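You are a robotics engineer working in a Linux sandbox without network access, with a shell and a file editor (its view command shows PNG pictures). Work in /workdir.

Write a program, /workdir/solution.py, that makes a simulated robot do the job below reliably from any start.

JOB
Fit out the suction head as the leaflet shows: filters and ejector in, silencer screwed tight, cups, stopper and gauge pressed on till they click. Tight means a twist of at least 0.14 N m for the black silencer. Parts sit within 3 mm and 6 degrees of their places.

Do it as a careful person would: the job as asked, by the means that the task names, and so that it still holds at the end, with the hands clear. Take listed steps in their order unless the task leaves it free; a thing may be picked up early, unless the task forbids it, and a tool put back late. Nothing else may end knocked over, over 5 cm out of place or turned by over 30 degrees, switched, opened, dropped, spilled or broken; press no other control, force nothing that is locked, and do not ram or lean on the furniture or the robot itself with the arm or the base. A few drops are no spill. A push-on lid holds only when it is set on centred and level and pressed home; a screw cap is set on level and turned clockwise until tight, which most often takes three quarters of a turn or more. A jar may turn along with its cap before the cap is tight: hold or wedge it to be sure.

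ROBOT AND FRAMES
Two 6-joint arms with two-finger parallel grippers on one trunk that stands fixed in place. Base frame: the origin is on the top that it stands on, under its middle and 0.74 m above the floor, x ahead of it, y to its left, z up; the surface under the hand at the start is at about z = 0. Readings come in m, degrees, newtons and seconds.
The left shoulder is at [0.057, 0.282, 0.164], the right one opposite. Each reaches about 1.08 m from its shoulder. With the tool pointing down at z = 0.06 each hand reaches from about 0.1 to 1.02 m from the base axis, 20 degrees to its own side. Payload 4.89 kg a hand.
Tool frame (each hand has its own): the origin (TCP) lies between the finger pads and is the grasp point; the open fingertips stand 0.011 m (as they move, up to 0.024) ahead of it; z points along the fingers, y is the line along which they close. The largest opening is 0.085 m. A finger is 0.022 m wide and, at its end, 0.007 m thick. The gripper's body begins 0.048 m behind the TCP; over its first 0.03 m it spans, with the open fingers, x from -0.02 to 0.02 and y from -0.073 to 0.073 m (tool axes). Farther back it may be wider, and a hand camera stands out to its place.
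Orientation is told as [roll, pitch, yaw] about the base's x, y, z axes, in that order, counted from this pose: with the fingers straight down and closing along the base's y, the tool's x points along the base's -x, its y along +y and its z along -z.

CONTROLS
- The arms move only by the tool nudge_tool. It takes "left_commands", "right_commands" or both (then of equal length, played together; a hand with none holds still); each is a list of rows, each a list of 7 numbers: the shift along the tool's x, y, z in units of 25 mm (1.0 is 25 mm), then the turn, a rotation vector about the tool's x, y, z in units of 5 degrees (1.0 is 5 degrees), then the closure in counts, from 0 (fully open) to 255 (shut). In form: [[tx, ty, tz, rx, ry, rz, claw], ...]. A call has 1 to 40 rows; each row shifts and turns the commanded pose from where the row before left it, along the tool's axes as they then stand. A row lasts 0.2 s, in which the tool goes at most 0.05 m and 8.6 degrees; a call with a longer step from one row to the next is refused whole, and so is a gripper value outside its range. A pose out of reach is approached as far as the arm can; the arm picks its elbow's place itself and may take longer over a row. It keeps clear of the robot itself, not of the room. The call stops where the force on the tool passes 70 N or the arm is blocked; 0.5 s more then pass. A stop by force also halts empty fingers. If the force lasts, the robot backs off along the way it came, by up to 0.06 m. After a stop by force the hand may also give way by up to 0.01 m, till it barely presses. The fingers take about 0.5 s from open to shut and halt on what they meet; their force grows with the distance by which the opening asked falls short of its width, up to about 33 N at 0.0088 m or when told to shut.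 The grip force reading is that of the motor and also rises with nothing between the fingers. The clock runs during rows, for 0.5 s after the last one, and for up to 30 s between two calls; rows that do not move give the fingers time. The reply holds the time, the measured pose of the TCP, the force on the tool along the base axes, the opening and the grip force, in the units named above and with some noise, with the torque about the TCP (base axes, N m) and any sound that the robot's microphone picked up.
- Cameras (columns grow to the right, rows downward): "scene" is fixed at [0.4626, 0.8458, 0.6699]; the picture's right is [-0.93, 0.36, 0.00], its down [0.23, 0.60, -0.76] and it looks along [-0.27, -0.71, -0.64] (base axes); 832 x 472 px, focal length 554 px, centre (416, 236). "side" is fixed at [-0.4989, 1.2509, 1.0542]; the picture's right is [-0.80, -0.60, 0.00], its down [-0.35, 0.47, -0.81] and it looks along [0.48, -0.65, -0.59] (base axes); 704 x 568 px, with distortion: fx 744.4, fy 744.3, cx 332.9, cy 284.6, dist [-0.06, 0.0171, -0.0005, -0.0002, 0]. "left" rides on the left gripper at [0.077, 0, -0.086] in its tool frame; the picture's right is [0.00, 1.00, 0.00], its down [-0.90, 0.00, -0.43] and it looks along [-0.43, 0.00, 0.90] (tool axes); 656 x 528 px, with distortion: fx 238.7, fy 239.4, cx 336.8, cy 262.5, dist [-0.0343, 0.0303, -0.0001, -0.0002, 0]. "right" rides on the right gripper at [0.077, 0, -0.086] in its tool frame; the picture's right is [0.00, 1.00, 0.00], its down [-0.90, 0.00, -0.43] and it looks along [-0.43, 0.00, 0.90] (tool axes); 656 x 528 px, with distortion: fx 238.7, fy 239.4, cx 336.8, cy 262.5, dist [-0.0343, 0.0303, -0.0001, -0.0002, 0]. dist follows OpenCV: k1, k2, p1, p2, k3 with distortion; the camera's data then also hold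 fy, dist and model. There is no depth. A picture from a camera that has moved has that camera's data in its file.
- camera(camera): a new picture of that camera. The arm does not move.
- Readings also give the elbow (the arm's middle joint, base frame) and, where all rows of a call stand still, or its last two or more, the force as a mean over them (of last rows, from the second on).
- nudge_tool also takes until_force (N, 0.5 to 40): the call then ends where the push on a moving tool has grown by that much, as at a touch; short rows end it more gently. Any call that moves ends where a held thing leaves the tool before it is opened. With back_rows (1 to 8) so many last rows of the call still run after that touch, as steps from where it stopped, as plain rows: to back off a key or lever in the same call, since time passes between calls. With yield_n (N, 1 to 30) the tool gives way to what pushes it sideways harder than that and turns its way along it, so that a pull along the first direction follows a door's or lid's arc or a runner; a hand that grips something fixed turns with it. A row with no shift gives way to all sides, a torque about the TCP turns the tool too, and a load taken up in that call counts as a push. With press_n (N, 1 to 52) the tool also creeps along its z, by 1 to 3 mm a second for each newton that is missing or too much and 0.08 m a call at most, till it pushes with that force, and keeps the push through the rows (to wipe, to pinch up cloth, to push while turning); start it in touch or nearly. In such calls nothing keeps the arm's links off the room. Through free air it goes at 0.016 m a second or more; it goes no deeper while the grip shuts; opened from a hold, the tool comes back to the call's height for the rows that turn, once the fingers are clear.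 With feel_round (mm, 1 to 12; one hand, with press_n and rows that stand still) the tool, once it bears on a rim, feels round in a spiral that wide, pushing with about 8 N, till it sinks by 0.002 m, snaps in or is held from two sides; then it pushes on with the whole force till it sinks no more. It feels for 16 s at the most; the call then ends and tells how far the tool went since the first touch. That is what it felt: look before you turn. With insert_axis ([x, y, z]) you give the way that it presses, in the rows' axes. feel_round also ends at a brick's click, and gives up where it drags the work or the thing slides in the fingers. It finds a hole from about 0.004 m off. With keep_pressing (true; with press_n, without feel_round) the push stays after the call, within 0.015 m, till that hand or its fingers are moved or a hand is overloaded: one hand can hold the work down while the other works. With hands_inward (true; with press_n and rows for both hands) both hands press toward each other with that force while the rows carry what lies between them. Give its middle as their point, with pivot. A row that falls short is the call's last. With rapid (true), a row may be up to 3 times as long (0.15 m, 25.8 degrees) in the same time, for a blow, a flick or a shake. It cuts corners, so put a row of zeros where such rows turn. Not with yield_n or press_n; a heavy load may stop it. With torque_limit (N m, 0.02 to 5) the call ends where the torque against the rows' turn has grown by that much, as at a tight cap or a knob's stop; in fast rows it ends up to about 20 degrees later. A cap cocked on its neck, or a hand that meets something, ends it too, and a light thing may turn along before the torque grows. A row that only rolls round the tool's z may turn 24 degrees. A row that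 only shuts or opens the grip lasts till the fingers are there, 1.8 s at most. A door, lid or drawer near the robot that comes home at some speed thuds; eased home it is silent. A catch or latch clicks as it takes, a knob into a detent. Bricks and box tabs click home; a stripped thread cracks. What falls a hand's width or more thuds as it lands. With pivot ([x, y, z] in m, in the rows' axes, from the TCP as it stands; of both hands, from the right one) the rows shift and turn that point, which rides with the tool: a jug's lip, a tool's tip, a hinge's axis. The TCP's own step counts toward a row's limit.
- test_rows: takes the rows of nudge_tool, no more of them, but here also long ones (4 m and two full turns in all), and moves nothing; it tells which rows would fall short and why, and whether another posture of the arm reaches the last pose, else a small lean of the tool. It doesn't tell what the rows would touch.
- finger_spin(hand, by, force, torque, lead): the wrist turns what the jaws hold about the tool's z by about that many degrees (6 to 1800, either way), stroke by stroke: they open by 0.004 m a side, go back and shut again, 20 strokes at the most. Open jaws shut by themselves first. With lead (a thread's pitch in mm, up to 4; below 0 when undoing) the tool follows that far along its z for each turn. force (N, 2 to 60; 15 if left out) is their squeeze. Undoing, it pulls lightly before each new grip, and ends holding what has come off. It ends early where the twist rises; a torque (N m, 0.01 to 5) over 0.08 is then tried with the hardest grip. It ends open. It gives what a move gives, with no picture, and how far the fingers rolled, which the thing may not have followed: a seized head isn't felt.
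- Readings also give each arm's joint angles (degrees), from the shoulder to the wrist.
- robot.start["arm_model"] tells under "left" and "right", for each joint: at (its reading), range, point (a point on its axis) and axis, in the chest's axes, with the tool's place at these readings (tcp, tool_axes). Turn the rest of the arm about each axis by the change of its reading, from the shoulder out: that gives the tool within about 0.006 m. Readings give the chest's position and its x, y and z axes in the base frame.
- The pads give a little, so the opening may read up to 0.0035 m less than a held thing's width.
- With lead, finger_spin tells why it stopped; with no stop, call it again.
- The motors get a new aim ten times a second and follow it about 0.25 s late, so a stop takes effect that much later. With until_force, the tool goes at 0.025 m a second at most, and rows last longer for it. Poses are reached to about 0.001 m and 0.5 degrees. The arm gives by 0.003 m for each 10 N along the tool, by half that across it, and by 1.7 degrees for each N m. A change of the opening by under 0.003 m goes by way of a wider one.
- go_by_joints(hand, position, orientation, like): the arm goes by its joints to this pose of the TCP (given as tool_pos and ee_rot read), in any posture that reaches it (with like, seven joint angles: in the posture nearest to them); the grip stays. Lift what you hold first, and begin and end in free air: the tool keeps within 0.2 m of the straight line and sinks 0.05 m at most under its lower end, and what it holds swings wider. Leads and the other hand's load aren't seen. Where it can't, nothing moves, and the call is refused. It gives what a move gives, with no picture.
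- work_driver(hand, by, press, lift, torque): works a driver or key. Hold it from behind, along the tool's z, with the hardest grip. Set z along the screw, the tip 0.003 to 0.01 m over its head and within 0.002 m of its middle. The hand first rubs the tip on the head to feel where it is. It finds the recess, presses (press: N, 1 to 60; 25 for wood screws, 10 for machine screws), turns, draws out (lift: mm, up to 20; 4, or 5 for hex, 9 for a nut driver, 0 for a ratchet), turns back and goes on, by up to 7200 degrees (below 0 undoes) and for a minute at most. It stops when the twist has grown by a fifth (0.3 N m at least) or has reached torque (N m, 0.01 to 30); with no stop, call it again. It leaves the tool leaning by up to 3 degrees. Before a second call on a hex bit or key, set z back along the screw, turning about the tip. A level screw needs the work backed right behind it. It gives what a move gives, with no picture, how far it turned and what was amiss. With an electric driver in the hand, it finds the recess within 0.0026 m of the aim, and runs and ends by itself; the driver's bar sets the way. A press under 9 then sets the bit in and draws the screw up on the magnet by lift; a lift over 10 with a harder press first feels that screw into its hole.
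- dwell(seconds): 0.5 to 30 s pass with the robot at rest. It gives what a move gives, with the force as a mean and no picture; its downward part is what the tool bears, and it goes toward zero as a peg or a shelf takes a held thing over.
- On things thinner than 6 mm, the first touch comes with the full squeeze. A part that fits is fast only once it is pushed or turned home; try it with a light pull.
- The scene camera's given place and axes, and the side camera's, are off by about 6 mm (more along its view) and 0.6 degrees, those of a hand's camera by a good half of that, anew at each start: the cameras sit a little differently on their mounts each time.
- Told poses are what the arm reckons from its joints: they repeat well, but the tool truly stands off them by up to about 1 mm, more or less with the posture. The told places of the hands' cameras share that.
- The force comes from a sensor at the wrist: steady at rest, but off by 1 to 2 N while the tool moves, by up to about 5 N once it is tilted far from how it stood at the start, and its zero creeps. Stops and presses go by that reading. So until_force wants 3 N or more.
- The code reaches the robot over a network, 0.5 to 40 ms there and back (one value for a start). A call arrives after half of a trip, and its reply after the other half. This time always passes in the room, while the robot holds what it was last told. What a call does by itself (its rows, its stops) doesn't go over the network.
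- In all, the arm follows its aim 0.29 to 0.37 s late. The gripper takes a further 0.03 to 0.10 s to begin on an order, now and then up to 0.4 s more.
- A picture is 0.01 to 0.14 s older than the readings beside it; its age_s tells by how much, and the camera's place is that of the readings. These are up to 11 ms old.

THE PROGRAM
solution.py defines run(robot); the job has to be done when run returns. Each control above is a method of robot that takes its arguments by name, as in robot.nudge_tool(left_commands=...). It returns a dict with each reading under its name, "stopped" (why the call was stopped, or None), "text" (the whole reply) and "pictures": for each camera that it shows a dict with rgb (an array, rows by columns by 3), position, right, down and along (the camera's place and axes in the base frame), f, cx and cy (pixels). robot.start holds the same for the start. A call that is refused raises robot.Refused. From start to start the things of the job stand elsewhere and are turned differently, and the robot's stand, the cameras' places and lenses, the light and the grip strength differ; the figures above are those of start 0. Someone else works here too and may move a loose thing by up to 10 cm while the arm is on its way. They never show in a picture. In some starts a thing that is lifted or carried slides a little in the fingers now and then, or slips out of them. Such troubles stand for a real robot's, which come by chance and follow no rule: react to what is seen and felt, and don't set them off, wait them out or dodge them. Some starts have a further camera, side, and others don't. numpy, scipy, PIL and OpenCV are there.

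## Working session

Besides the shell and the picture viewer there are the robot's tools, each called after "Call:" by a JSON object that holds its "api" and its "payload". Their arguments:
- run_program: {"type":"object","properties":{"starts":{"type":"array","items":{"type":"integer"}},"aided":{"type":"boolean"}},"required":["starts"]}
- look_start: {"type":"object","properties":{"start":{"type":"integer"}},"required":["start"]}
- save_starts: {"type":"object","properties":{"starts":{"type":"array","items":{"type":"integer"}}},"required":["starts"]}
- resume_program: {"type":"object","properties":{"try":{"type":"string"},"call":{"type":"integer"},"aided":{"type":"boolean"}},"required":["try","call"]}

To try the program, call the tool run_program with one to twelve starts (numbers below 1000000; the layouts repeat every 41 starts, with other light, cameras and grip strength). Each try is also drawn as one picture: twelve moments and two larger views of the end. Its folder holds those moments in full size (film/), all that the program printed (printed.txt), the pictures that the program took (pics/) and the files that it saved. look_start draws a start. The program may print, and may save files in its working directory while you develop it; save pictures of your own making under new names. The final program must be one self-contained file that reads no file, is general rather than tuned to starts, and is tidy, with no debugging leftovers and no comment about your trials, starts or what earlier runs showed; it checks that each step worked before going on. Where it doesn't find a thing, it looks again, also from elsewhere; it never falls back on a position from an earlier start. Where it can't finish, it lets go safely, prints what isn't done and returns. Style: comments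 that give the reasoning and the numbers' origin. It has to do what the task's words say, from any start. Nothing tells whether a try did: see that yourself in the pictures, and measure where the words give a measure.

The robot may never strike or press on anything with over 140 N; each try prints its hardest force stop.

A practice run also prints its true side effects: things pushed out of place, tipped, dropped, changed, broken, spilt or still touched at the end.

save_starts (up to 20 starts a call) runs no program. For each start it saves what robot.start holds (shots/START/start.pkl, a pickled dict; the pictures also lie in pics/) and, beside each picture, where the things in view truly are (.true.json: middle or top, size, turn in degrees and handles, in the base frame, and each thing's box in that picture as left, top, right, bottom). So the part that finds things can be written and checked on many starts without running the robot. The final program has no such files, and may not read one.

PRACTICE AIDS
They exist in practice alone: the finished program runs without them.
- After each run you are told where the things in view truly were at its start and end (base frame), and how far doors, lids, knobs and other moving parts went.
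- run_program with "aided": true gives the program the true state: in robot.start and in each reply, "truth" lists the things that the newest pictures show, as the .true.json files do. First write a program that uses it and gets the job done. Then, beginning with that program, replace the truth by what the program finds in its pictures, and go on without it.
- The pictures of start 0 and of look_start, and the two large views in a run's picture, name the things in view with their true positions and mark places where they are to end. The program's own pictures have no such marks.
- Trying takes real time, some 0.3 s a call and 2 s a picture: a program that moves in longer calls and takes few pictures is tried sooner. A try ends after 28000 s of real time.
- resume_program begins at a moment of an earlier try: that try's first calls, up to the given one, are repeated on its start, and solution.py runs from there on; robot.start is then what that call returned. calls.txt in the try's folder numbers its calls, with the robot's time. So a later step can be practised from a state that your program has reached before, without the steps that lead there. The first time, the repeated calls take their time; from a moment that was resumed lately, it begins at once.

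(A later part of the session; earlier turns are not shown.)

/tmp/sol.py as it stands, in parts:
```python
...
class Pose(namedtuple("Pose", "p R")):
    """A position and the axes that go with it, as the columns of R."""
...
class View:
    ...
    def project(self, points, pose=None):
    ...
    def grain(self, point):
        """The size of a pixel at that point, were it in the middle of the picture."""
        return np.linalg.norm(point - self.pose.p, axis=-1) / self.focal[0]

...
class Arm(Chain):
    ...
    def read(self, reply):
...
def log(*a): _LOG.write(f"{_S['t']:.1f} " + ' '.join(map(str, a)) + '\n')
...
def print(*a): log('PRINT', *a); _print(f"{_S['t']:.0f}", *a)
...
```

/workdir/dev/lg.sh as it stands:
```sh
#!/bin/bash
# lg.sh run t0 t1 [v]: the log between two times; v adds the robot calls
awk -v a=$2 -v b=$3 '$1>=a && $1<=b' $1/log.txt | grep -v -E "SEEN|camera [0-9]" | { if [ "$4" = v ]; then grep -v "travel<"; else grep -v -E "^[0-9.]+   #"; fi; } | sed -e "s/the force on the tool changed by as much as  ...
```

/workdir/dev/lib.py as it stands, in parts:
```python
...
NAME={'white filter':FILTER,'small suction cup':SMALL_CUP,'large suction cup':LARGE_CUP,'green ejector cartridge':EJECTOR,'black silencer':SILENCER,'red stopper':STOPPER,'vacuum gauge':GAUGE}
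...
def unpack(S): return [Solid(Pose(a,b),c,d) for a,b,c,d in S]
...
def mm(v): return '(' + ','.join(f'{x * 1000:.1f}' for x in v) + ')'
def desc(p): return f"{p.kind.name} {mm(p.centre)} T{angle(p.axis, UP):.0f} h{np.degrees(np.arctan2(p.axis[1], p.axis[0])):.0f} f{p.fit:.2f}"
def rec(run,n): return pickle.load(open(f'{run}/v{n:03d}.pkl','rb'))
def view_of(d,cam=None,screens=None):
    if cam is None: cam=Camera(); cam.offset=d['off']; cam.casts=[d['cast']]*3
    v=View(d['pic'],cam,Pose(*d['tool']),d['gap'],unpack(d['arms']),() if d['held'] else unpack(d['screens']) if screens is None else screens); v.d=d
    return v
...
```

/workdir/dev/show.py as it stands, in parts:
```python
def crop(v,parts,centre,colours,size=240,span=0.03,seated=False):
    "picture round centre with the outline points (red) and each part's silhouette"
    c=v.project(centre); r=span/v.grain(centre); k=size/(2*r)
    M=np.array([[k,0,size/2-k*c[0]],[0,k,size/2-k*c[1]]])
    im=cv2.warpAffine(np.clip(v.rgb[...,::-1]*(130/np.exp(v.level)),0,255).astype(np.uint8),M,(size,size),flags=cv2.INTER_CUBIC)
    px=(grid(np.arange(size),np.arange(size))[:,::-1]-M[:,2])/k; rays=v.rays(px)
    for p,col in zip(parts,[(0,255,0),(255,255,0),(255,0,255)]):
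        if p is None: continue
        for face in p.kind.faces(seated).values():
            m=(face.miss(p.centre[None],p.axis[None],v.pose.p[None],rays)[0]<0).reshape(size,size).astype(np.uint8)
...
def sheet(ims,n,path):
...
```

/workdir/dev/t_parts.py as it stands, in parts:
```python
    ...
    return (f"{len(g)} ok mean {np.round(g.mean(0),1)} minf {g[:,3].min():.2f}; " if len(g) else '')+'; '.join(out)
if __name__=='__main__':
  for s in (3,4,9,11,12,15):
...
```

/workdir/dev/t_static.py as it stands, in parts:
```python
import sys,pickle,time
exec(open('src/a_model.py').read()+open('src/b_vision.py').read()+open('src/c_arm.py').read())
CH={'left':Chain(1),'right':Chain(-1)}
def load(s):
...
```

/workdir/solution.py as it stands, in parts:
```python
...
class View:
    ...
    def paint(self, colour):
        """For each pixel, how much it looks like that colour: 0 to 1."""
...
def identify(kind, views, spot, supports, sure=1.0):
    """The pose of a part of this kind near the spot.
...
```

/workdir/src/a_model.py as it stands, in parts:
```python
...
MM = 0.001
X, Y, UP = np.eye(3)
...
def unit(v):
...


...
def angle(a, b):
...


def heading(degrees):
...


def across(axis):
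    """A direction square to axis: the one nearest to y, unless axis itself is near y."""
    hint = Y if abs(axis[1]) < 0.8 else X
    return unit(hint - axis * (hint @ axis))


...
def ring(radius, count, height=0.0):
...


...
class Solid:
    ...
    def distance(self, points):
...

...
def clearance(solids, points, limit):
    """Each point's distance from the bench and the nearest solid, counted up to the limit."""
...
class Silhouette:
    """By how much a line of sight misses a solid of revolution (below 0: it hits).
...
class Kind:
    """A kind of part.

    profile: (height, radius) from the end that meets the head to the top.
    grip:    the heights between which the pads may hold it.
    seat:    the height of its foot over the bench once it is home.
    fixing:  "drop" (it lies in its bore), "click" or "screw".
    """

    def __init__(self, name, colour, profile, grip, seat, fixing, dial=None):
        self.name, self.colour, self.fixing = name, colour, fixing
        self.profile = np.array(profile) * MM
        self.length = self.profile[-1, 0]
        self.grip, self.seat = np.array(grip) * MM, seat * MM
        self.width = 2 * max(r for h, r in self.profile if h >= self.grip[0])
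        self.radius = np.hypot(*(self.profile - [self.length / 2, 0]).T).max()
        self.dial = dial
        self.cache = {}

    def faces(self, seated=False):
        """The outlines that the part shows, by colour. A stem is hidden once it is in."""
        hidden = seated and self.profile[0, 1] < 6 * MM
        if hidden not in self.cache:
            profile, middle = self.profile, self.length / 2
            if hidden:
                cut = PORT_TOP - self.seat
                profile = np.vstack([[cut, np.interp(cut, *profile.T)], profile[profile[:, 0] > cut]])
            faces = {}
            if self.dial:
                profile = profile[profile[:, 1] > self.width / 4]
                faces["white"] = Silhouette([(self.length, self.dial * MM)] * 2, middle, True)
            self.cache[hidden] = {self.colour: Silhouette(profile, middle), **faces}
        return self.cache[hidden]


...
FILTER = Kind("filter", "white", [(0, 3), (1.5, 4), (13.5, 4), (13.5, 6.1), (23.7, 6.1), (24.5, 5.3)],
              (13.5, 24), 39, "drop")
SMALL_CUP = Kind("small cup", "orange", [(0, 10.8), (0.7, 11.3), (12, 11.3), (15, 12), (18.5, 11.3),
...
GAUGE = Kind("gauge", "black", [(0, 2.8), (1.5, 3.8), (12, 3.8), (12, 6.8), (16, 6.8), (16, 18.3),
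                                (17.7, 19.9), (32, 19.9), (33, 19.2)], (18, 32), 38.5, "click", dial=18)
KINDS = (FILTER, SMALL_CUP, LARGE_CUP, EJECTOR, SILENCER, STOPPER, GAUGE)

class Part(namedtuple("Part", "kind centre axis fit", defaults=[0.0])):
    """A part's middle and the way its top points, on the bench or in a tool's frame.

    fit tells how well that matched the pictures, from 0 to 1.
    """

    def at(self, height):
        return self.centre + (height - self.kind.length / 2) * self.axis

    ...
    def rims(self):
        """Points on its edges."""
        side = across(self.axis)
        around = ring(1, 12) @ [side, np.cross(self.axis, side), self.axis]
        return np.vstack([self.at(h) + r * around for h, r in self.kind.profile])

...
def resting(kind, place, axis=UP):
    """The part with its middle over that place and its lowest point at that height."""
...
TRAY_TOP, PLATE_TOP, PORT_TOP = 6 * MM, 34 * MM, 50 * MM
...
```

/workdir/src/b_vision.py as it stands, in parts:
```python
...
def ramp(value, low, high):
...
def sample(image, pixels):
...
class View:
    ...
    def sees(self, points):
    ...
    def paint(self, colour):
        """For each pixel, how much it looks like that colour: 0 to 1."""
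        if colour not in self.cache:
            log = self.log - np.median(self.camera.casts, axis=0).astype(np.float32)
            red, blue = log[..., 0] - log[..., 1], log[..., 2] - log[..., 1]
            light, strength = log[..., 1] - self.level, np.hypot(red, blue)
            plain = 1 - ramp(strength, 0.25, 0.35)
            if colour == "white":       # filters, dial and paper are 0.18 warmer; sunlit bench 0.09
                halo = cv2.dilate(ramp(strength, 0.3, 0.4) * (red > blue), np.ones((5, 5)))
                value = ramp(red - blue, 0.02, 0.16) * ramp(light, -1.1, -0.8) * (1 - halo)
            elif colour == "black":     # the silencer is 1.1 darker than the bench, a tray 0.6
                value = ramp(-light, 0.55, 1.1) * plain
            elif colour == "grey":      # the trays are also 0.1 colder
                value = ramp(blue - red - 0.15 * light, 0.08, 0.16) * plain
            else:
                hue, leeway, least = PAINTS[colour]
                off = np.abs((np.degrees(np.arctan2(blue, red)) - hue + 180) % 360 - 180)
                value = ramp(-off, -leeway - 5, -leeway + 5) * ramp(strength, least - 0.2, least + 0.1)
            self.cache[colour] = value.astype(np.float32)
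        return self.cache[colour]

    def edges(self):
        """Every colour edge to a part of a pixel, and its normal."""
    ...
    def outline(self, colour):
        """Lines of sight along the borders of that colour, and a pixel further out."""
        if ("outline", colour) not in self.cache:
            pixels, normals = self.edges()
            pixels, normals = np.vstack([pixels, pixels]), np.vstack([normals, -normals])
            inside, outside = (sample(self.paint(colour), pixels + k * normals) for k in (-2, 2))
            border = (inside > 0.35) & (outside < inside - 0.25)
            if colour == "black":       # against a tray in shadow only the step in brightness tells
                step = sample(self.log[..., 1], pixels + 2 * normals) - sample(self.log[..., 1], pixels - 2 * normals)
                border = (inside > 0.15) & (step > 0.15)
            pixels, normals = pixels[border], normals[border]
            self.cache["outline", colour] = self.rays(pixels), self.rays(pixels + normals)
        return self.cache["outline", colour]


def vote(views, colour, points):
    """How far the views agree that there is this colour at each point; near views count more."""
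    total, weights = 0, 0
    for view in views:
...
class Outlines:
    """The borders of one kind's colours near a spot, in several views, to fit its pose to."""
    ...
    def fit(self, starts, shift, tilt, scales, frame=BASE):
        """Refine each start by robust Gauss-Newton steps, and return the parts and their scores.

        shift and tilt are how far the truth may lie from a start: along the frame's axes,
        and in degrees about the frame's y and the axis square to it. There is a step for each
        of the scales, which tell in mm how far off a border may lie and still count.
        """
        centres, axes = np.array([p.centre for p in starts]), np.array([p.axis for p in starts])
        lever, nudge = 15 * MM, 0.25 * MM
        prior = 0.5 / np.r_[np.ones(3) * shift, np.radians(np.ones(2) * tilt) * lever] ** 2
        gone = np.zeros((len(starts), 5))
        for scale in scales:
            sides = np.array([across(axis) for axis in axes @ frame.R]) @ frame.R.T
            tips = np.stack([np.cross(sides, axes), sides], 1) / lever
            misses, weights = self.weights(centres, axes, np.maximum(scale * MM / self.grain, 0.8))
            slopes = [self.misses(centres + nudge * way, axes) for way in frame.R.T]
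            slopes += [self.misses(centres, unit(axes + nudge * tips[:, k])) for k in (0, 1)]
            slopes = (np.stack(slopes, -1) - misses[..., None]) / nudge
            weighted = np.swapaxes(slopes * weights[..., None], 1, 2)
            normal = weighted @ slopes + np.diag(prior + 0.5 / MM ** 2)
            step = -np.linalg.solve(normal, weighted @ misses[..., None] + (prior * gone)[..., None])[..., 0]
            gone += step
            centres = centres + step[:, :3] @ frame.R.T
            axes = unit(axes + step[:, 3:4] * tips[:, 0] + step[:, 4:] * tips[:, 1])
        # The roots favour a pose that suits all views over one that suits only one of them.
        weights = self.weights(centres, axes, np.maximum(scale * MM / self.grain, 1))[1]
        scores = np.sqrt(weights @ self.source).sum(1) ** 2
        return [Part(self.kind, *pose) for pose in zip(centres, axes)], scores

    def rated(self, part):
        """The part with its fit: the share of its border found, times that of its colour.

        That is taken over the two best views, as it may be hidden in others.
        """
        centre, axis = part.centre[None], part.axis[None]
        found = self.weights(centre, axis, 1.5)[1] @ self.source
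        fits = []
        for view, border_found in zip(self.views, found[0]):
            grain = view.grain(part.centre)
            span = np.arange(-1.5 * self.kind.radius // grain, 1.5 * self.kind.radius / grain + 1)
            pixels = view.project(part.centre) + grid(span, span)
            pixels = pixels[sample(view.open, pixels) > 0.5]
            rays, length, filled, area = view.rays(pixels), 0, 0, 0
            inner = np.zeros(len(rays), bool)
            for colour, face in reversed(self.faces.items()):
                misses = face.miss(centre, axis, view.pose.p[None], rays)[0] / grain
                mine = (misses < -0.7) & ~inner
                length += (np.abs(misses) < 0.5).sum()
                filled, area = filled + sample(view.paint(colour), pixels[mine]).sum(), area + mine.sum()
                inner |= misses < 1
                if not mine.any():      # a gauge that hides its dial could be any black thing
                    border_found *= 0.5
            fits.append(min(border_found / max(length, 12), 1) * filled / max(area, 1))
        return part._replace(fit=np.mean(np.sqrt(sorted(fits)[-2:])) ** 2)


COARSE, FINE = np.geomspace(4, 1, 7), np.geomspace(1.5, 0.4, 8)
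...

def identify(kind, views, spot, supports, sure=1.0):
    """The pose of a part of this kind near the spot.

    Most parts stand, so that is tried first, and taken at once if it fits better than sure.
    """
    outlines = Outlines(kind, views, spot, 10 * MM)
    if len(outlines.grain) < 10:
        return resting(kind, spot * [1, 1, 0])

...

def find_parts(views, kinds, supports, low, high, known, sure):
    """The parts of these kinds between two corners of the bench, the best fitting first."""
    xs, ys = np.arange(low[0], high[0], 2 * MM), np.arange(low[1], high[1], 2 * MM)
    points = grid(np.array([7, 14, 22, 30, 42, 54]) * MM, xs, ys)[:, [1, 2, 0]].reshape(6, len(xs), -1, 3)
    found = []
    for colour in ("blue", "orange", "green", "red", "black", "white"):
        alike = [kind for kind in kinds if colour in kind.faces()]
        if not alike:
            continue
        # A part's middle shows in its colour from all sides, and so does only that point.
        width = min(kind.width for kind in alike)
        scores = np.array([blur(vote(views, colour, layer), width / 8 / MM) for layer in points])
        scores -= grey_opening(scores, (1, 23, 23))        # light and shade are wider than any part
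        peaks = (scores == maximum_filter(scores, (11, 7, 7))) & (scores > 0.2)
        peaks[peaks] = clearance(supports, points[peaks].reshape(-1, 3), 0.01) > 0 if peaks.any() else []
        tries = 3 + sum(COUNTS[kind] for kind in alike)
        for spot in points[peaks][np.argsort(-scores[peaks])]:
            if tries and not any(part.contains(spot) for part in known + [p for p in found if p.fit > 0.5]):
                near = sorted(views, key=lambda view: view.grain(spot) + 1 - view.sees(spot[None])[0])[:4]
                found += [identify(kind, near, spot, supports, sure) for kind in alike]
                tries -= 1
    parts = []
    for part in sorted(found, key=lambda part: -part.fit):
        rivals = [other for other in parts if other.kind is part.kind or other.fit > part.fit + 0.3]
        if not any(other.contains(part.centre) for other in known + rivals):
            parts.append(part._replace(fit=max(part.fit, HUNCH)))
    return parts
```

View /workdir/start0/pics/000_scene.png

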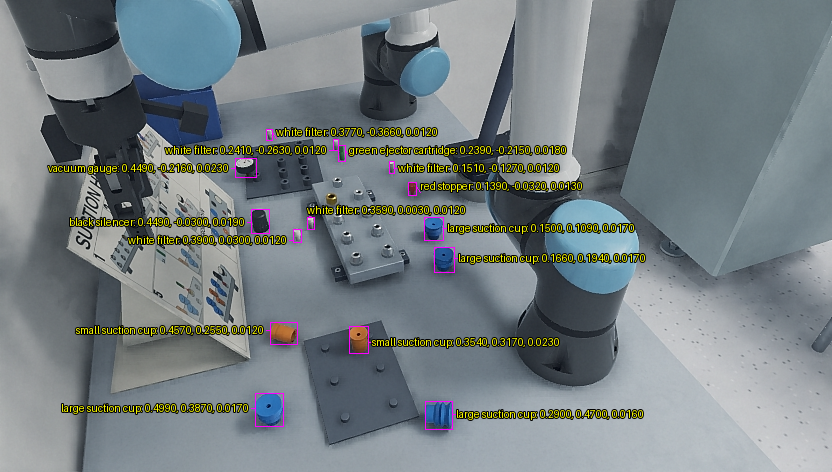

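```bash
cd /workdir && export OMP_NUM_THREADS=1 && cat > dev/idx.py <<'E'
exec(open('dev/lib.py').read())
for run in sys.argv[1:]:
    out=[]
    for n in range(28,999):
        if not os.path.exists(f'{run}/v{n:03d}.pkl'): break
        d=rec(run,n); s=d['stack']
        tag='hold' if 'check_hold' in s else 'conf' if 'confirm' in s else 'insp' if 'inspect' in s and 'candidate' not in s else 'search' if 'candidate' in s else 'after'
        out.append(f"{n}:{tag}@{d['t']:.0f}")
    print(run,' '.join(out))
E
python dev/idx.py runs/011_start0 runs/011_start6; dev/lg.sh runs/011_start6 0 9999 | head -60 | cut -c1-170; python - <<'E'
import pickle
d=pickle.load(open('/workdir/runs/011_start0/v030.pkl','rb')); print(d['truth'][:3])
E
```

```text
runs/011_start0 28:insp@129 29:insp@131 30:insp@135 31:insp@136 32:insp@142 33:insp@144 34:hold@160 35:after@168 36:conf@170 37:conf@172 38:insp@174 39:insp@176 40:hold@191 41:after@199 42:conf@202 43:conf@203 44:insp@208 45:insp@209 46:hold@222 47:after@232 48:conf@234 49:conf@236 50:insp@243 51:insp@244 52:insp@260 53:insp@261 54:hold@276 55:insp@288 56:insp@289 57:insp@304 58:insp@305 59:insp@314 60:insp@316 61:insp@333 62:insp@335 63:insp@354 64:insp@356 65:insp@375 66:insp@376 67:insp@394 68:insp@396 69:insp@414 70:insp@415 71:insp@433 72:insp@435 73:insp@455 74:insp@456 75:insp@474 76:insp@476 77:insp@495 78:insp@497 79:insp@517 80:insp@518 81:insp@538 82:insp@540 83:insp@560 84:insp@561 85:insp@580 86:insp@582
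runs/011_start6 28:hold@149 29:hold@170 30:insp@179 31:insp@180 32:hold@193 33:after@211 34:insp@219 35:insp@221 36:hold@236 37:after@243 38:conf@244 39:conf@246 40:insp@258 41:insp@259 42:hold@292 43:insp@306 44:insp@308 45:insp@320 46:insp@321 47:hold@333 48:hold@355 49:insp@366 50:insp@368 51:hold@416 52:insp@426 53:insp@428 54:insp@444 55:insp@446 56:insp@452 57:insp@453 58:hold@471 59:after@487 60:insp@490 61:insp@492 62:hold@526 63:insp@544 64:insp@545 65:hold@557 66:hold@582 67:insp@593 68:insp@595 69:insp@626 70:insp@628 71:insp@664 72:insp@666 73:insp@679 74:insp@681 75:insp@697 76:insp@698 77:insp@704 78:insp@706 79:insp@718 80:insp@720 81:insp@732 82:insp@734 83:insp@747 84:insp@748 85:insp@760 86:insp@762
97.7 CAL left (185.9,95.8,0.0) -0.13 (1.6,-3.3,2.5) [-0.33 -0.02  0.18]
97.7 CAL right (186.2,96.1,0.0) -0.14 (-6.1,-0.3,-1.8) [ 0.02  0.07 -0.5 ]
97.7 CAND filter (275.1,148.4,13.3) T40 h167 f0.67
137.4 INSP filter (270.8,149.7,11.8) T0 h0 f0.43 err(-0.2,0.7,-0.2) trueT0
137.4 PLAN left cost1.7 lean0 hold(0.0,0.0,25.0) play14 goal 3
149.2 HOLD filter moved (-1.3,0.0,-2.0) -20.8deg was err(-0.5,0.3,-0.5) trueT0 now err(0.4,-0.6,1.5) trueT0 T21
164.4 PRINT Setback: the filter did not find its way in.
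170.2 HOLD filter moved (2.6,-0.0,3.7) -34.7deg was err(0.3,-0.5,1.7) trueT20 now err(-0.7,-0.2,-2.7) trueT20 T34
172.0 PRINT Setback: the left arm was stopped on its way.
174.7 CAND filter (249.6,-39.1,11.8) T0 h0 f0.37
180.3 INSP filter (250.0,-39.5,11.8) T0 h0 f0.47 err(1.0,0.5,-0.2) trueT0
180.3 PLAN left cost2.1 lean0 hold(0.0,0.0,28.0) play14 goal 3
193.4 HOLD filter moved (-1.0,0.0,-1.7) -22.5deg was err(-0.1,-0.3,-0.9) trueT0 now err(0.6,-1.0,0.8) trueT0 T22
211.1 SITS True 3 1 filter (157.7,95.8,49.6) T0 h109 f0.74 vs seat (-0.2,-0.0,-1.7) seat err(0.9,-0.1,0.3) trueT0
211.1 CAND filter (63.3,-76.1,12.2) T0 h0 f0.25
221.2 INSP filter (62.0,-77.7,11.7) T0 h0 f0.33 err(1.0,0.3,-0.3) trueT0
221.2 PLAN right cost2.3 lean-15 hold(1.7,0.0,26.3) play14 goal 4
235.5 HOLD filter moved (1.3,0.0,4.8) 15.1deg was err(-0.3,-0.4,-0.3) trueT1 now err(-0.3,-0.4,-5.3) trueT1 T15
242.6 SITS False 4 1 filter (215.5,95.6,66.0) T1 h-28 f0.63 vs seat (1.3,-0.4,14.8) seat err(-0.8,-1.9,-7.7) trueT24
245.8 SITS False 4 2 filter (216.7,98.1,59.7) T2 h11 f0.46 vs seat (2.5,2.0,8.5) seat err(-0.8,-1.9,-7.7) trueT24
245.8 PRINT Setback: the filter does not sit in its place.
248.5 CAND filter (218.6,102.2,57.2) T17 h-111 f0.66
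259.3 INSP filter (219.7,105.4,60.4) T103 h-114 f0.27 err(4.7,7.4,1.4) trueT24
259.3 PLAN left cost9.6 lean-45 hold(-2.4,0.0,26.1) play14 goal 6
282.9 PRINT Setback: the filter cannot be put there as it is held.
292.4 HOLD filter moved (-0.5,-0.0,-2.0) 5.1deg was err(0.9,-6.6,-2.5) trueT41 now err(0.9,-4.8,-1.4) trueT41 T85
299.5 CAND filter (380.0,100.0,6.1) T90 h90 f1.00
307.5 INSP filter (377.5,102.1,3.5) T92 h-86 f0.76 err(1.5,0.1,-2.5) trueT90
307.5 PLAN none
307.5 PRINT Setback: there is no way to grip that filter.
315.9 CAND filter (380.6,143.2,11.3) T0 h0 f0.49
321.4 INSP filter (379.6,143.0,11.0) T0 h0 f0.41 err(0.6,-0.0,-1.0) trueT0
321.4 PLAN left cost1.2 lean0 hold(0.0,0.0,26.5) play14 goal 4
333.4 HOLD filter moved (-1.6,-0.0,-2.9) -25.1deg was err(0.0,-0.2,-1.2) trueT1 now err(1.2,-1.3,1.8) trueT1 T25
348.4 PRINT Setback: the filter did not find its way in.
354.6 HOLD filter moved (5.3,0.0,10.4) -16.9deg was err(1.5,0.1,1.6) trueT23 now err(1.1,0.0,-10.0) trueT23 T17
362.9 CAND filter (320.0,160.0,12.2) T0 h0 f1.00
367.7 INSP filter (320.2,161.4,2.6) T78 h-167 f0.73 err(1.2,-0.6,-3.4) trueT80
367.7 PLAN left cost6.7 lean-75 hold(-0.7,0.0,23.2) play14 goal filter (460.0,360.0,6.1) T90 h45 f0.00
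415.5 HOLD filter moved (-0.9,0.0,-0.9) 11.4deg was err(-0.9,-1.1,-3.2) trueT93 now err(-0.2,-0.3,-2.6) trueT93 T79
423.2 CAND filter (460.0,360.0,6.1) T90 h45 f1.00
427.7 INSP filter (458.2,357.7,2.9) T91 h45 f0.60 err(1.2,0.7,-3.1) trueT90
427.7 PLAN none
427.7 PRINT Setback: there is no way to grip that filter.
436.5 CAND filter (230.1,-284.4,18.0) T0 h0 f0.51
445.7 CAND filter (370.4,-329.8,12.0) T0 h0 f0.52
453.4 INSP filter (371.1,-329.3,11.8) T0 h0 f0.37 err(1.1,0.7,-0.2) trueT0
453.4 PLAN right cost3.8 lean-30 hold(3.2,0.0,27.1) play14 goal 4
471.4 HOLD filter moved (-1.3,0.0,-4.7) 9.9deg was err(0.4,0.6,-1.2) trueT1 now err(-0.2,-0.4,3.6) trueT1 T10
487.3 SITS True 4 1 filter (214.4,95.8,49.2) T0 h-15 f0.52 vs seat (0.2,-0.2,-2.1) seat err(1.2,1.1,0.3) trueT0
487.3 CAND filter (376.9,101.5,5.5) T71 h-92 f0.58
491.6 INSP filter (377.6,102.5,5.3) T73 h-85 f0.56 err(1.6,0.5,-0.7) trueT90
491.6 PLAN right cost8.7 lean45 hold(2.4,0.0,26.1) play14 goal 6
518.7 PRINT Setback: the filter cannot be put there as it is held.
526.1 HOLD filter moved (1.2,0.0,1.4) 6.9deg was err(-0.1,0.8,-0.3) trueT16 now err(-0.1,2.6,-0.5) trueT16 T7
533.9 CAND filter (360.0,160.0,12.2) T0 h0 f1.00
545.1 INSP filter (360.4,155.7,11.9) T0 h0 f0.56 err(0.4,0.7,-0.1) trueT0
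545.1 PLAN left cost1.7 lean0 hold(0.0,0.0,25.0) play14 goal 5
556.9 HOLD filter moved (-0.9,0.0,-2.2) -24.4deg was err(0.2,-0.6,-0.2) trueT0 now err(0.9,-1.3,2.0) trueT0 T24
577.4 PRINT Setback: the filter did not find its way in.
[{'name': 'white filter', 'centre': [0.377, -0.366, 0.012], 'size': [0.012, 0.012, 0.024], 'yaw': 44.0, 'tilt': 0, 'foot_top_z': [0.0, 0.025]}, {'name': 'white filter', 'centre': [0.241, -0.263, 0.012], 'size': [0.012, 0.012, 0.024], 'yaw': 6.0, 'tilt': 0, 'foot_top_z': [0.0, 0.025]}, {'name': 'white filter', 'centre': [0.359, 0.003, 0.012], 'size': [0.012, 0.012, 0.024], 'yaw': -89.0, 'tilt': 0, 'foot_top_z': [0.0, 0.025]}]
```

```bash
cd /workdir && export OMP_NUM_THREADS=1 && cat > dev/raw.py <<'E'
"raw crops round the true part nearest to the aim, for a list run:n"
exec(open('dev/lib.py').read())
def rawcrop(v,centre,size=260,span=0.02,gain=130):
    c=v.project(centre); r=span/v.grain(centre); k=size/(2*r)
    M=np.array([[k,0,size/2-k*c[0]],[0,k,size/2-k*c[1]]])
    return cv2.warpAffine(np.clip(v.rgb[...,::-1]*(gain/np.exp(v.level)),0,255).astype(np.uint8),M,(size,size),flags=cv2.INTER_CUBIC)
if __name__=='__main__':
  ims=[]
  for a in sys.argv[1:]:
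    run,n,x,y=a.split(':'); d=rec('runs/011_start'+run,int(n)); v=view_of(d)
    at=Pose(*d['tool']).p[:2] if x=='h' else np.array([float(x),float(y)])/1000
    t=min([t for t in d['truth'] if t['name'] in NAME],key=lambda t:np.linalg.norm(np.array(t['centre'][:2])-at))
    im=rawcrop(v,np.array(t['centre']),span=0.025 if x=='h' else 0.02); cv2.putText(im,f"{run}:{n} T{t['tilt']} {v.grain(np.array(t['centre']))*1000:.2f}",(2,12),0,0.45,(0,255,255)); ims.append(im)
  sheet(ims,5,'/tmp/a.png')
E
python dev/raw.py 0:32:241:-263 0:33:241:-263 0:38:359:3 0:39:359:3 0:44:390:30 6:30:249:-40 6:31:249:-40 6:34:61:-78 6:43:376:102 6:44:376:102 0:46:h:0 6:28:h:0 6:32:h:0 6:36:h:0 6:58:h:0 0:47:313:46 0:48:313:46 0:49:313:46 6:33:157:96 6:59:213:96
```

```text
(no output)
```

View /tmp/a.png

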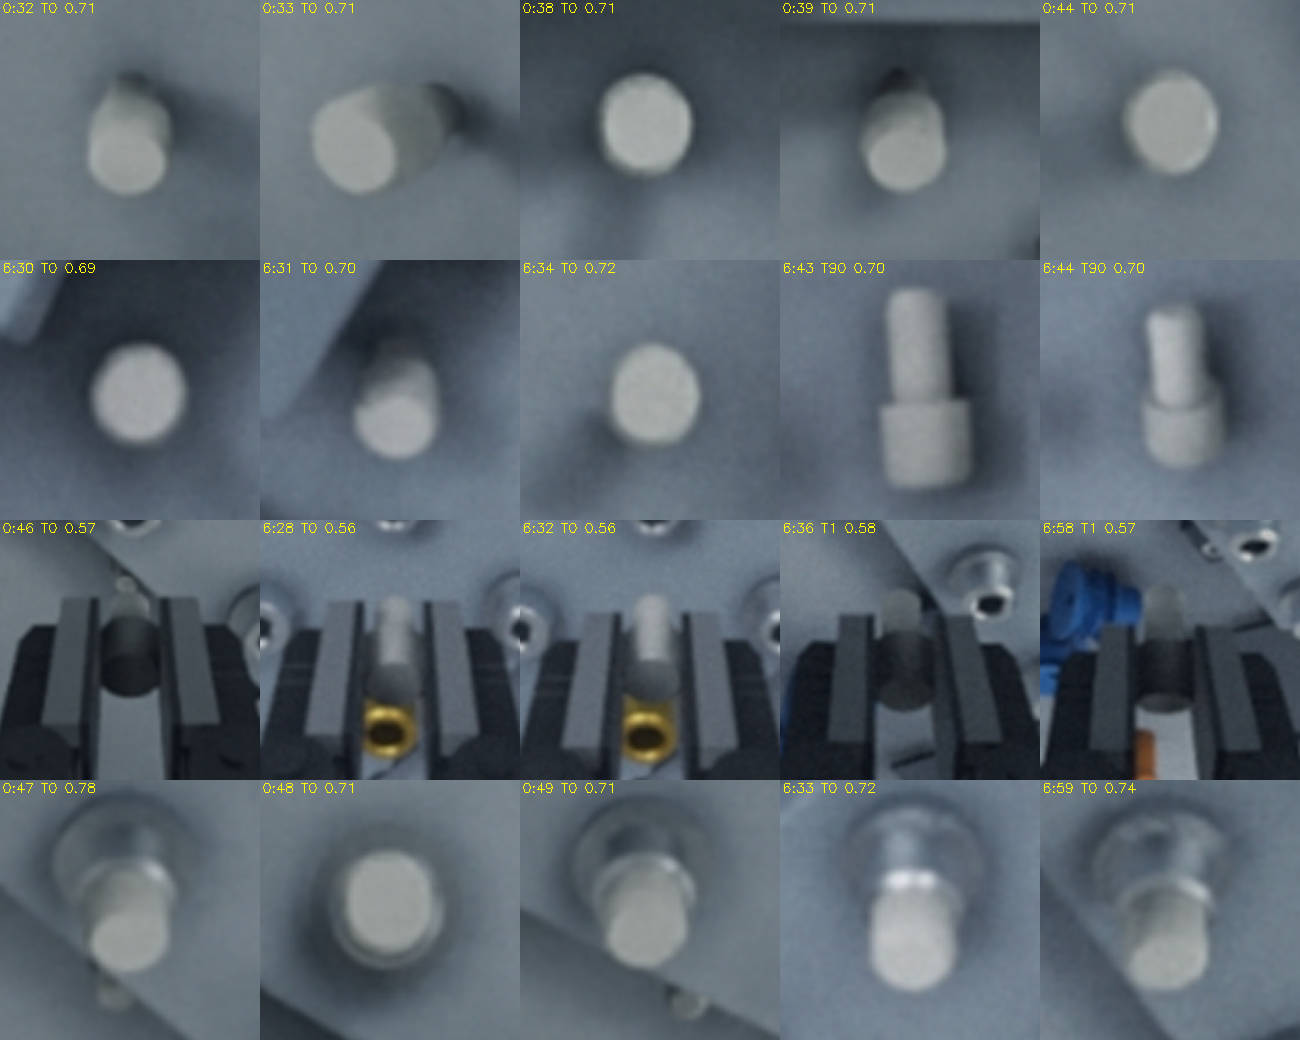

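```bash
cd /workdir && export OMP_NUM_THREADS=1 && cat > dev/ov.py <<'E'
exec(open('dev/lib.py').read())
ims=[]
for a in sys.argv[1:]:
    run,ns,x,y=a.split(':'); D=[rec('runs/011_start'+run,int(n)) for n in ns.split(',')]; V=[view_of(d) for d in D]
    at=np.array([float(x),float(y)])/1000
    t=min([t for t in D[0]['truth'] if t['name'] in NAME],key=lambda t:np.linalg.norm(np.array(t['centre'][:2])-at))
    k=NAME[t['name']]; p=identify(k,V,np.array(t['centre']),unpack(D[0]['sup']))
    print(a,desc(p),mm(p.centre-t['centre']),t['tilt'])
    for v in V:
        ims.append(crop(v,[p],np.array(t['centre']),[k.colour],size=260,span=0.02))
        c=v.project(np.array(t['centre'])); r=0.02/v.grain(np.array(t['centre'])); s=130/r
        ims.append(cv2.cvtColor(cv2.warpAffine((v.paint(k.colour)*255).astype(np.uint8),np.array([[s,0,130-s*c[0]],[0,s,130-s*c[1]]]),(260,260)),cv2.COLOR_GRAY2BGR))
sheet(ims,4,'/tmp/a.png')
E
python dev/ov.py 0:32,33:241:-263 0:38,39:359:3 6:43,44:376:102 0:48,49:313:46; tail -1 runs/011_start0/log.txt; ls -l --time-style=full-iso runs/011_start0/{solution.py,v000.pkl,v086.pkl,log.txt} runs/011_start6/{v000.pkl,v086.pkl}
```

```text
0:32,33:241:-263 filter (240.5,-269.0,9.5) T45 h88 f0.33 (-0.5,-6.0,-2.5) 0
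0:38,39:359:3 filter (364.6,2.1,8.9) T44 h177 f0.40 (5.6,-0.9,-3.1) 0
6:43,44:376:102 filter (377.5,102.1,3.5) T92 h-86 f0.76 (1.5,0.1,-2.5) 90
0:48,49:313:46 filter (312.2,45.3,46.4) T0 h0 f0.48 (-0.8,-0.7,-4.6) 0
599.8 END cpu 320
-rw-r--r-- 1 agent agent   26337 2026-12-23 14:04:05.913726599 +0000 runs/011_start0/log.txt
-rw-r--r-- 1 agent agent   90093 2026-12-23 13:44:29.069779348 +0000 runs/011_start0/solution.py
-rw-r--r-- 1 agent agent 1046381 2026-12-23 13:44:44.423927293 +0000 runs/011_start0/v000.pkl
-rw-r--r-- 1 agent agent 1053324 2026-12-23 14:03:38.173367387 +0000 runs/011_start0/v086.pkl
-rw-r--r-- 1 agent agent 1046381 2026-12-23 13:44:39.402620623 +0000 runs/011_start6/v000.pkl
-rw-r--r-- 1 agent agent 1053424 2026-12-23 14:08:49.627762762 +0000 runs/011_start6/v086.pkl
```

View /tmp/a.png

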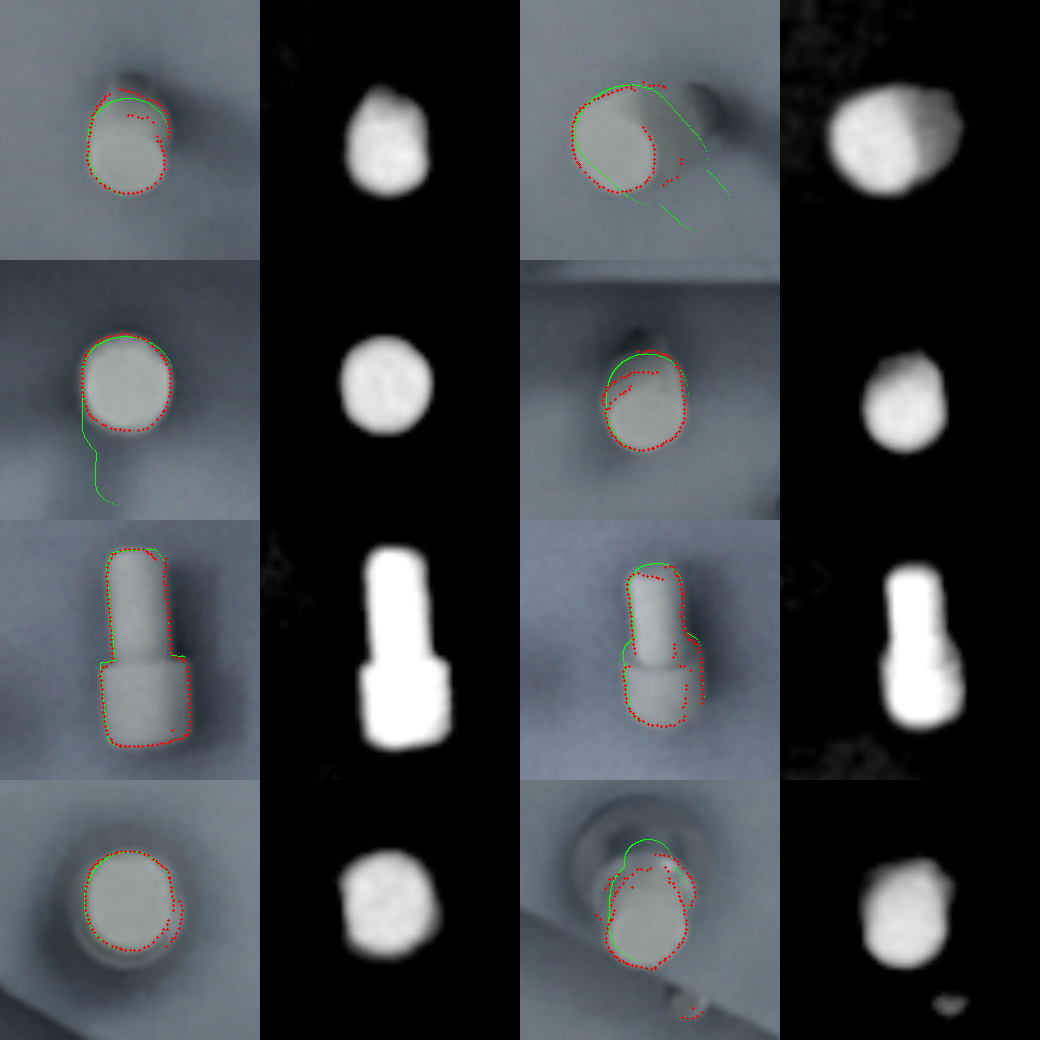

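```bash
cd /workdir && export OMP_NUM_THREADS=1 && python - <<'E'
import re
def sub(path,a,b,n=1):
    s=open(path).read(); assert s.count(a)>=1,(path,a[:60]); open(path,'w').write(s.replace(a,b,n))
A='src/a_model.py'; B='src/b_vision.py'
sub(A,'''    fixing:  "drop" (it lies in its bore), "click" or "screw".
    """

    def __init__(self, name, colour, profile, grip, seat, fixing, dial=None):
        self.name, self.colour, self.fixing = name, colour, fixing
''','''    fixing:  "drop" (it lies in its bore), "click" or "screw".
    disc:    height and radius of a white top, which stands out from the darker sides.
    """

    def __init__(self, name, colour, profile, grip, seat, fixing, disc=None):
        self.name, self.colour, self.fixing, self.disc = name, colour, fixing, disc
''')
sub(A,'''        self.dial = dial
        self.cache = {}
''','''        # It can rest on either end, and on each long side of its outline's hull.
        hull = self.profile[np.sort(cv2.convexHull(np.float32([(0, 0), *profile, (profile[-1][0], 0)]),
                                                   returnPoints=False).ravel())[1:-1] - 1]
        self.rests = np.array([0, 180] + [np.degrees(np.arctan2(h, r)) for h, r in np.diff(hull, axis=0) if h > 8 * MM])
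        self.cache = {}
''')
sub(A,'''            faces = {}
            if self.dial:
                profile = profile[profile[:, 1] > self.width / 4]
                faces["white"] = Silhouette([(self.length, self.dial * MM)] * 2, middle, True)
            self.cache[hidden] = {self.colour: Silhouette(profile, middle), **faces}
''','''            if self is GAUGE:       # its stem is bare metal
                profile = profile[profile[:, 1] > self.width / 4]
            self.cache[hidden] = {self.colour: Silhouette(profile, middle)}
            if self.disc:
                self.cache[hidden]["lit"] = Silhouette(np.array([self.disc] * 2) * MM, middle, True)
''')
sub(A,'(13.5, 24), 39, "drop")','(13.5, 24), 39, "drop", disc=(24.1, 5.8))')
sub(A,'"click", dial=18)','"click", disc=(33, 18))')
sub(A,'''        """Points on its edges."""
        side = across(self.axis)
        around = ring(1, 12) @ [side, np.cross(self.axis, side), self.axis]
''','''        """Points on its edges, with the lowest of each among them."""
        side = unit(np.cross(self.axis, UP)) if abs(self.axis[2]) < 0.9999 else across(self.axis)
        around = RIM @ [side, np.cross(self.axis, side), self.axis]
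''')
sub(A,'''class Part(namedtuple(''','''RIM = ring(1, 12)


class Part(namedtuple(''')
sub(B,'''            if colour == "white":       # filters''','''            if colour in ("white", "lit"):       # filters''')
sub(B,'''            border = (inside > 0.35) & (outside < inside - 0.25)
            if colour == "black":       # against a tray in shadow only the step in brightness tells
                step = sample(self.log[..., 1], pixels + 2 * normals) - sample(self.log[..., 1], pixels - 2 * normals)
                border = (inside > 0.15) & (step > 0.15)
''','''            step = sample(self.log[..., 1], pixels + 2 * normals) - sample(self.log[..., 1], pixels - 2 * normals)
            if colour == "black":       # against a tray in shadow only the step in brightness tells
                border = (inside > 0.15) & (step > 0.15)
            elif colour == "lit":
                border = (inside > 0.35) & (step < -0.05)
            elif colour == "white":     # a shaded side keeps little of its colour
                border = (inside > 0.2) & (outside < 0.5 * inside)
            else:
                border = (inside > 0.35) & (outside < inside - 0.25)
''')
sub(B,'''                if not mine.any():      # a gauge''','''                if self.kind is GAUGE and not mine.any():      # a gauge''')
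s=open(B).read()
i=s.index('def identify('); j=s.index('def find_parts(')
s=s[:i]+'''def contact(part, supports):
    """How far the part is from what bears it, and whether it leans on something raised."""
    rims = part.rims().reshape(-1, len(RIM), 3)
    skin = np.linspace(rims[:-1], rims[1:], 4).reshape(-1, 3)
    gaps = clearance(supports, skin, 0.01)
    return gaps.min(), np.ptp(skin[gaps < max(gaps.min(), 0) + 2.5 * MM, 2]) > 4.5 * MM


def identify(kind, views, spot, supports, sure=1.0):
    """The pose of a part of this kind near the spot.

    Most parts stand, so that is tried first, and taken at once if it fits better than sure.
    """
    outlines = Outlines(kind, views, spot, 10 * MM)
    if len(outlines.grain) < 10:
        return resting(kind, spot * [1, 1, 0])
    levels = [z for z in (0, TRAY_TOP, PLATE_TOP)
              if z == 0 or any(solid.distance(np.r_[spot[:2], z - MM]) < kind.radius for solid in supports)]

    def borne(parts):
        """Nothing floats or is sunk into what bears it, beyond the cameras' error."""
        return 1 - 0.5 * ramp(np.abs([contact(part, supports)[0] for part in parts]), 2.5 * MM, 5.5 * MM)

    def on_flat(centres, axes, scales):
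        """Fit parts that keep their tilt, each on each level."""
        starts = [resting(kind, np.r_[centre[:2], z], axis) for centre, axis in zip(centres, axes) for z in levels]
        parts, scores = outlines.fit(starts, np.array([20, 20, 0.3]) * MM, None, scales)
        parts = [resting(kind, np.r_[part.centre[:2], z], part.axis) for part, z in zip(parts, itertools.cycle(levels))]
        return parts, scores * borne(parts)

    standing, standing_scores = on_flat([spot], [UP], np.r_[COARSE, FINE])
    best = outlines.rated(standing[standing_scores.argmax()])
    if best.fit > sure:
        return best

    axes = [UP, -UP] + [tilted(heading(h), tilt) for tilt in (45, 90) for h in range(0, 360, 30)]
    level = levels[-1] if spot[2] > PLATE_TOP else 0
    free, scores = outlines.fit([resting(kind, np.r_[spot[:2], level], axis) for axis in axes], 20 * MM, 60, COARSE)
    free = [free[i] for i in np.argsort(-scores * borne(free))[:4]]
    # The two ends of a part look much alike, so each pose is also tried end for end.
    free, scores = outlines.fit(free + [part._replace(axis=-part.axis) for part in free], 20 * MM, 60, FINE)
    near = [(part.centre, tilted(part.axis, tilt)) for part in free for tilt in kind.rests
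            if abs(angle(part.axis, UP) - tilt) < 46]
    lying, lying_scores = on_flat(*zip(*near), np.r_[COARSE[4:], FINE])
    # Any other pose has more freedom to take up errors, so it has to fit clearly better:
    # the more so if there is nothing for it to lean on.
    scores *= borne(free) * [0.85 if contact(part, supports)[1] else 0.55 for part in free]
    lying_scores *= [1 if part.axis[2] > 0.99 else 0.95 for part in lying]
    return outlines.rated((standing + lying + free)[np.r_[standing_scores, lying_scores, scores].argmax()])


'''+s[j:]
s=s.replace('"black", "white"):\n        alike','"black", "lit"):\n        alike')
s=s.replace('''        shift and tilt are how far the truth may lie from a start: along the frame's axes,
        and in degrees about the frame's y and the axis square to it. There is a step for each
        of the scales, which tell in mm how far off a border may lie and still count.
        """
        centres, axes = np.array([p.centre for p in starts]), np.array([p.axis for p in starts])
        lever, nudge = 15 * MM, 0.25 * MM
        prior = 0.5 / np.r_[np.ones(3) * shift, np.radians(np.ones(2) * tilt) * lever] ** 2
        gone = np.zeros((len(starts), 5))
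        for scale in scales:
            sides = np.array([across(axis) for axis in axes @ frame.R]) @ frame.R.T
            tips = np.stack([np.cross(sides, axes), sides], 1) / lever
''','''        shift and tilt are how far the truth may lie from a start: along the frame's axes,
        and in degrees about the frame's y and the axis square to it. With no tilt given, a
        part only turns about the vertical. There is a step for each of the scales, which
        tell in mm how far off a border may lie and still count.
        """
        centres, axes = np.array([p.centre for p in starts]), np.array([p.axis for p in starts])
        lever, nudge = 15 * MM, 0.25 * MM
        prior = 0.5 / np.r_[np.ones(3) * shift, np.radians(np.ones(2) * (tilt or 60)) * lever] ** 2
        gone = np.zeros((len(starts), 5))
        for scale in scales:
            sides = np.array([across(axis) for axis in axes @ frame.R]) @ frame.R.T
            tips = np.stack([np.cross(sides, axes), sides] if tilt else [np.cross(UP, axes), 0 * axes], 1) / lever
''')
open(B,'w').write(s)
sub(A,'''def across(axis):''','''def tilted(way, degrees):
    """The direction so far from the vertical, leaning that way."""
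    return UP * np.cos(np.radians(degrees)) + heading(np.degrees(np.arctan2(way[1], way[0]))) * np.sin(np.radians(degrees))


def across(axis):''')
E
cat > dev/t_close.py <<'E'
"identify every true part near the aim of each pair of close pictures"
exec(open('dev/lib.py').read())
def pairs(run):
    n=10
    while os.path.exists(f'{run}/v{n+1:03d}.pkl'):
        d=rec(run,n)
        if 'look_at' in d['stack'] and 'survey' not in d['stack']:
            e=rec(run,n+1)
            if 'look_at' in e['stack'] and e['arm']==d['arm']: yield n,d,e; n+=1
        n+=1
if __name__=='__main__':
  E={}
  for run in sys.argv[1:]:
    done=set()
    for n,d,e in pairs(run):
        V=None
        for t in d['truth']:
            c=np.array(t['centre']); key=(t['name'],tuple(np.round(c*300)),tuple(np.round(d['tool'][0]*30)))
            if t['name'] not in NAME or key in done or not any(u['centre']==t['centre'] for u in e['truth']): continue
            if max(np.linalg.norm(c-x['pic']['position']) for x in (d,e))>0.21: continue
            V=V or [view_of(d),view_of(e)]
            if min(v.sees(c+ring(0.012,4)).min() for v in V)<1: continue
            done.add(key); k=NAME[t['name']]; t0=time.time(); p=identify(k,V,c+[0.002,-0.002,0.003],unpack(d['sup'])); er=(p.centre-c)*1000; dT=angle(p.axis,UP)-t['tilt']
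            if np.linalg.norm(er)>2.2 or abs(dT)>6 or p.fit<0.35: print(run[5:],n,desc(p),mm(er/1000),'T',t['tilt'],f'{time.time()-t0:.1f}s')
            else: E.setdefault(k.name,[]).append([*er,dT,p.fit])
  for k,v in E.items(): print(k,len(v),np.round(np.mean(v,0),2),np.round(np.std(v,0),2),'minfit',round(min(x[4] for x in v),2))
E
python -c "
exec(open('dev/lib.py').read())
for k in KINDS: print(k.name,k.rests.round())"; time python dev/t_close.py runs/011_start0 runs/011_start6
```

```text
filter [  0. 180.  80.  90.]
small cup [  0. 180.  86.]
large cup [  0. 180.  73.  84.]
ejector [  0. 180.  90.]
silencer [  0. 180.  90.  92.]
stopper [  0. 180.  69.  90.]
gauge [  0. 180.  46.  90.]
011_start0 30 filter (375.4,-366.7,12.2) T0 h0 f0.27 (-1.6,-0.7,0.3) T 0 0.5s
011_start0 32 filter (241.1,-262.3,12.2) T0 h0 f0.22 (0.1,0.7,0.3) T 0 0.2s
011_start0 32 ejector (239.7,-215.7,18.0) T180 h-40 f0.58 (0.7,-0.7,0.0) T 0 0.3s
011_start0 32 gauge (351.6,-261.6,19.9) T90 h-103 f0.16 (0.6,-1.6,-6.1) T 92 1.2s
011_start0 36 filter (259.2,51.1,52.8) T63 h-113 f0.48 (0.2,-0.9,-4.2) T 79 0.4s
011_start0 42 filter (259.0,51.2,53.5) T76 h-113 f0.44 (-0.0,-0.8,-3.5) T 79 0.6s
011_start0 48 filter (312.2,45.2,46.2) T0 h0 f0.49 (-0.8,-0.8,-4.7) T 0 0.3s
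011_start0 50 filter (312.7,45.3,48.3) T3 h-175 f0.62 (-0.3,-0.7,-2.7) T 0 0.3s
011_start0 52 filter (150.7,-128.5,12.2) T0 h0 f0.32 (-0.3,-1.5,0.3) T 0 0.2s
011_start0 52 ejector (238.7,-216.0,18.0) T180 h155 f0.55 (-0.3,-1.0,0.0) T 0 0.1s
011_start0 55 filter (226.4,-140.1,12.2) T0 h0 f0.17 (-3.6,-0.1,0.3) T 180 0.2s
011_start0 55 ejector (238.9,-216.2,18.0) T180 h140 f0.52 (-0.1,-1.2,0.0) T 0 0.1s
011_start0 57 filter (230.0,-140.5,12.2) T0 h0 f0.20 (0.0,-0.5,0.3) T 180 0.2s
011_start6 34 ejector (56.8,-135.6,18.0) T180 h-3 f0.54 (1.8,0.4,0.0) T 0 0.1s
011_start6 38 filter (216.7,99.3,56.1) T16 h45 f0.58 (1.7,1.3,-2.9) T 24 0.3s
011_start6 38 filter (158.2,96.4,47.8) T6 h171 f0.34 (1.2,0.4,-3.2) T 0 0.3s
011_start6 40 filter (218.5,101.5,53.4) T14 h-128 f0.43 (3.5,3.5,-5.6) T 24 0.3s
011_start6 40 filter (162.6,94.7,56.3) T34 h86 f0.30 (5.6,-1.3,5.3) T 0 0.3s
011_start6 43 filter (377.6,102.1,5.8) T80 h-85 f0.63 (1.6,0.1,-0.2) T 90 0.2s
011_start6 45 filter (379.6,143.2,12.2) T0 h0 f0.33 (0.6,0.2,0.3) T 0 0.1s
011_start6 52 filter (458.1,357.7,5.8) T80 h45 f0.41 (1.1,0.7,-0.2) T 90 0.3s
011_start6 52 small cup (390.9,399.4,16.5) T0 h0 f0.33 (0.9,0.4,-0.5) T 0 0.3s
011_start6 54 filter (231.2,-284.3,18.3) T0 h0 f0.23 (2.2,0.7,0.3) T 0 0.2s
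011_start6 60 filter (377.7,102.0,5.8) T80 h-85 f0.45 (1.7,0.0,-0.2) T 90 0.2s
011_start6 67 filter (342.3,178.2,12.2) T0 h0 f0.22 (3.3,-1.8,0.3) T 180 0.2s
011_start6 69 filter (340.6,179.9,12.2) T0 h0 f0.26 (1.6,-0.1,0.3) T 180 0.2s
011_start6 71 filter (458.1,357.9,5.8) T80 h46 f0.53 (1.1,0.9,-0.2) T 90 0.3s
filter 11 [0.26 0.12 0.19 0.01 0.45] [0.89 0.6  0.13 0.02 0.07] minfit 0.36
silencer 2 [ 0.32 -0.42  0.    0.    0.41] [1.04 0.78 0.   0.   0.04] minfit 0.37
large cup 9 [ 1.09 -0.11 -0.44 -0.14  0.47] [0.55 0.66 0.11 0.25 0.07] minfit 0.37
stopper 7 [1.05 0.11 0.   0.   0.54] [0.49 0.35 0.   0.   0.07] minfit 0.46
small cup 1 [ 1.02  0.34 -0.5   0.    0.48] [0. 0. 0. 0. 0.] minfit 0.48
real	0m18.423s
user	0m18.806s
sys	0m0.735s
```

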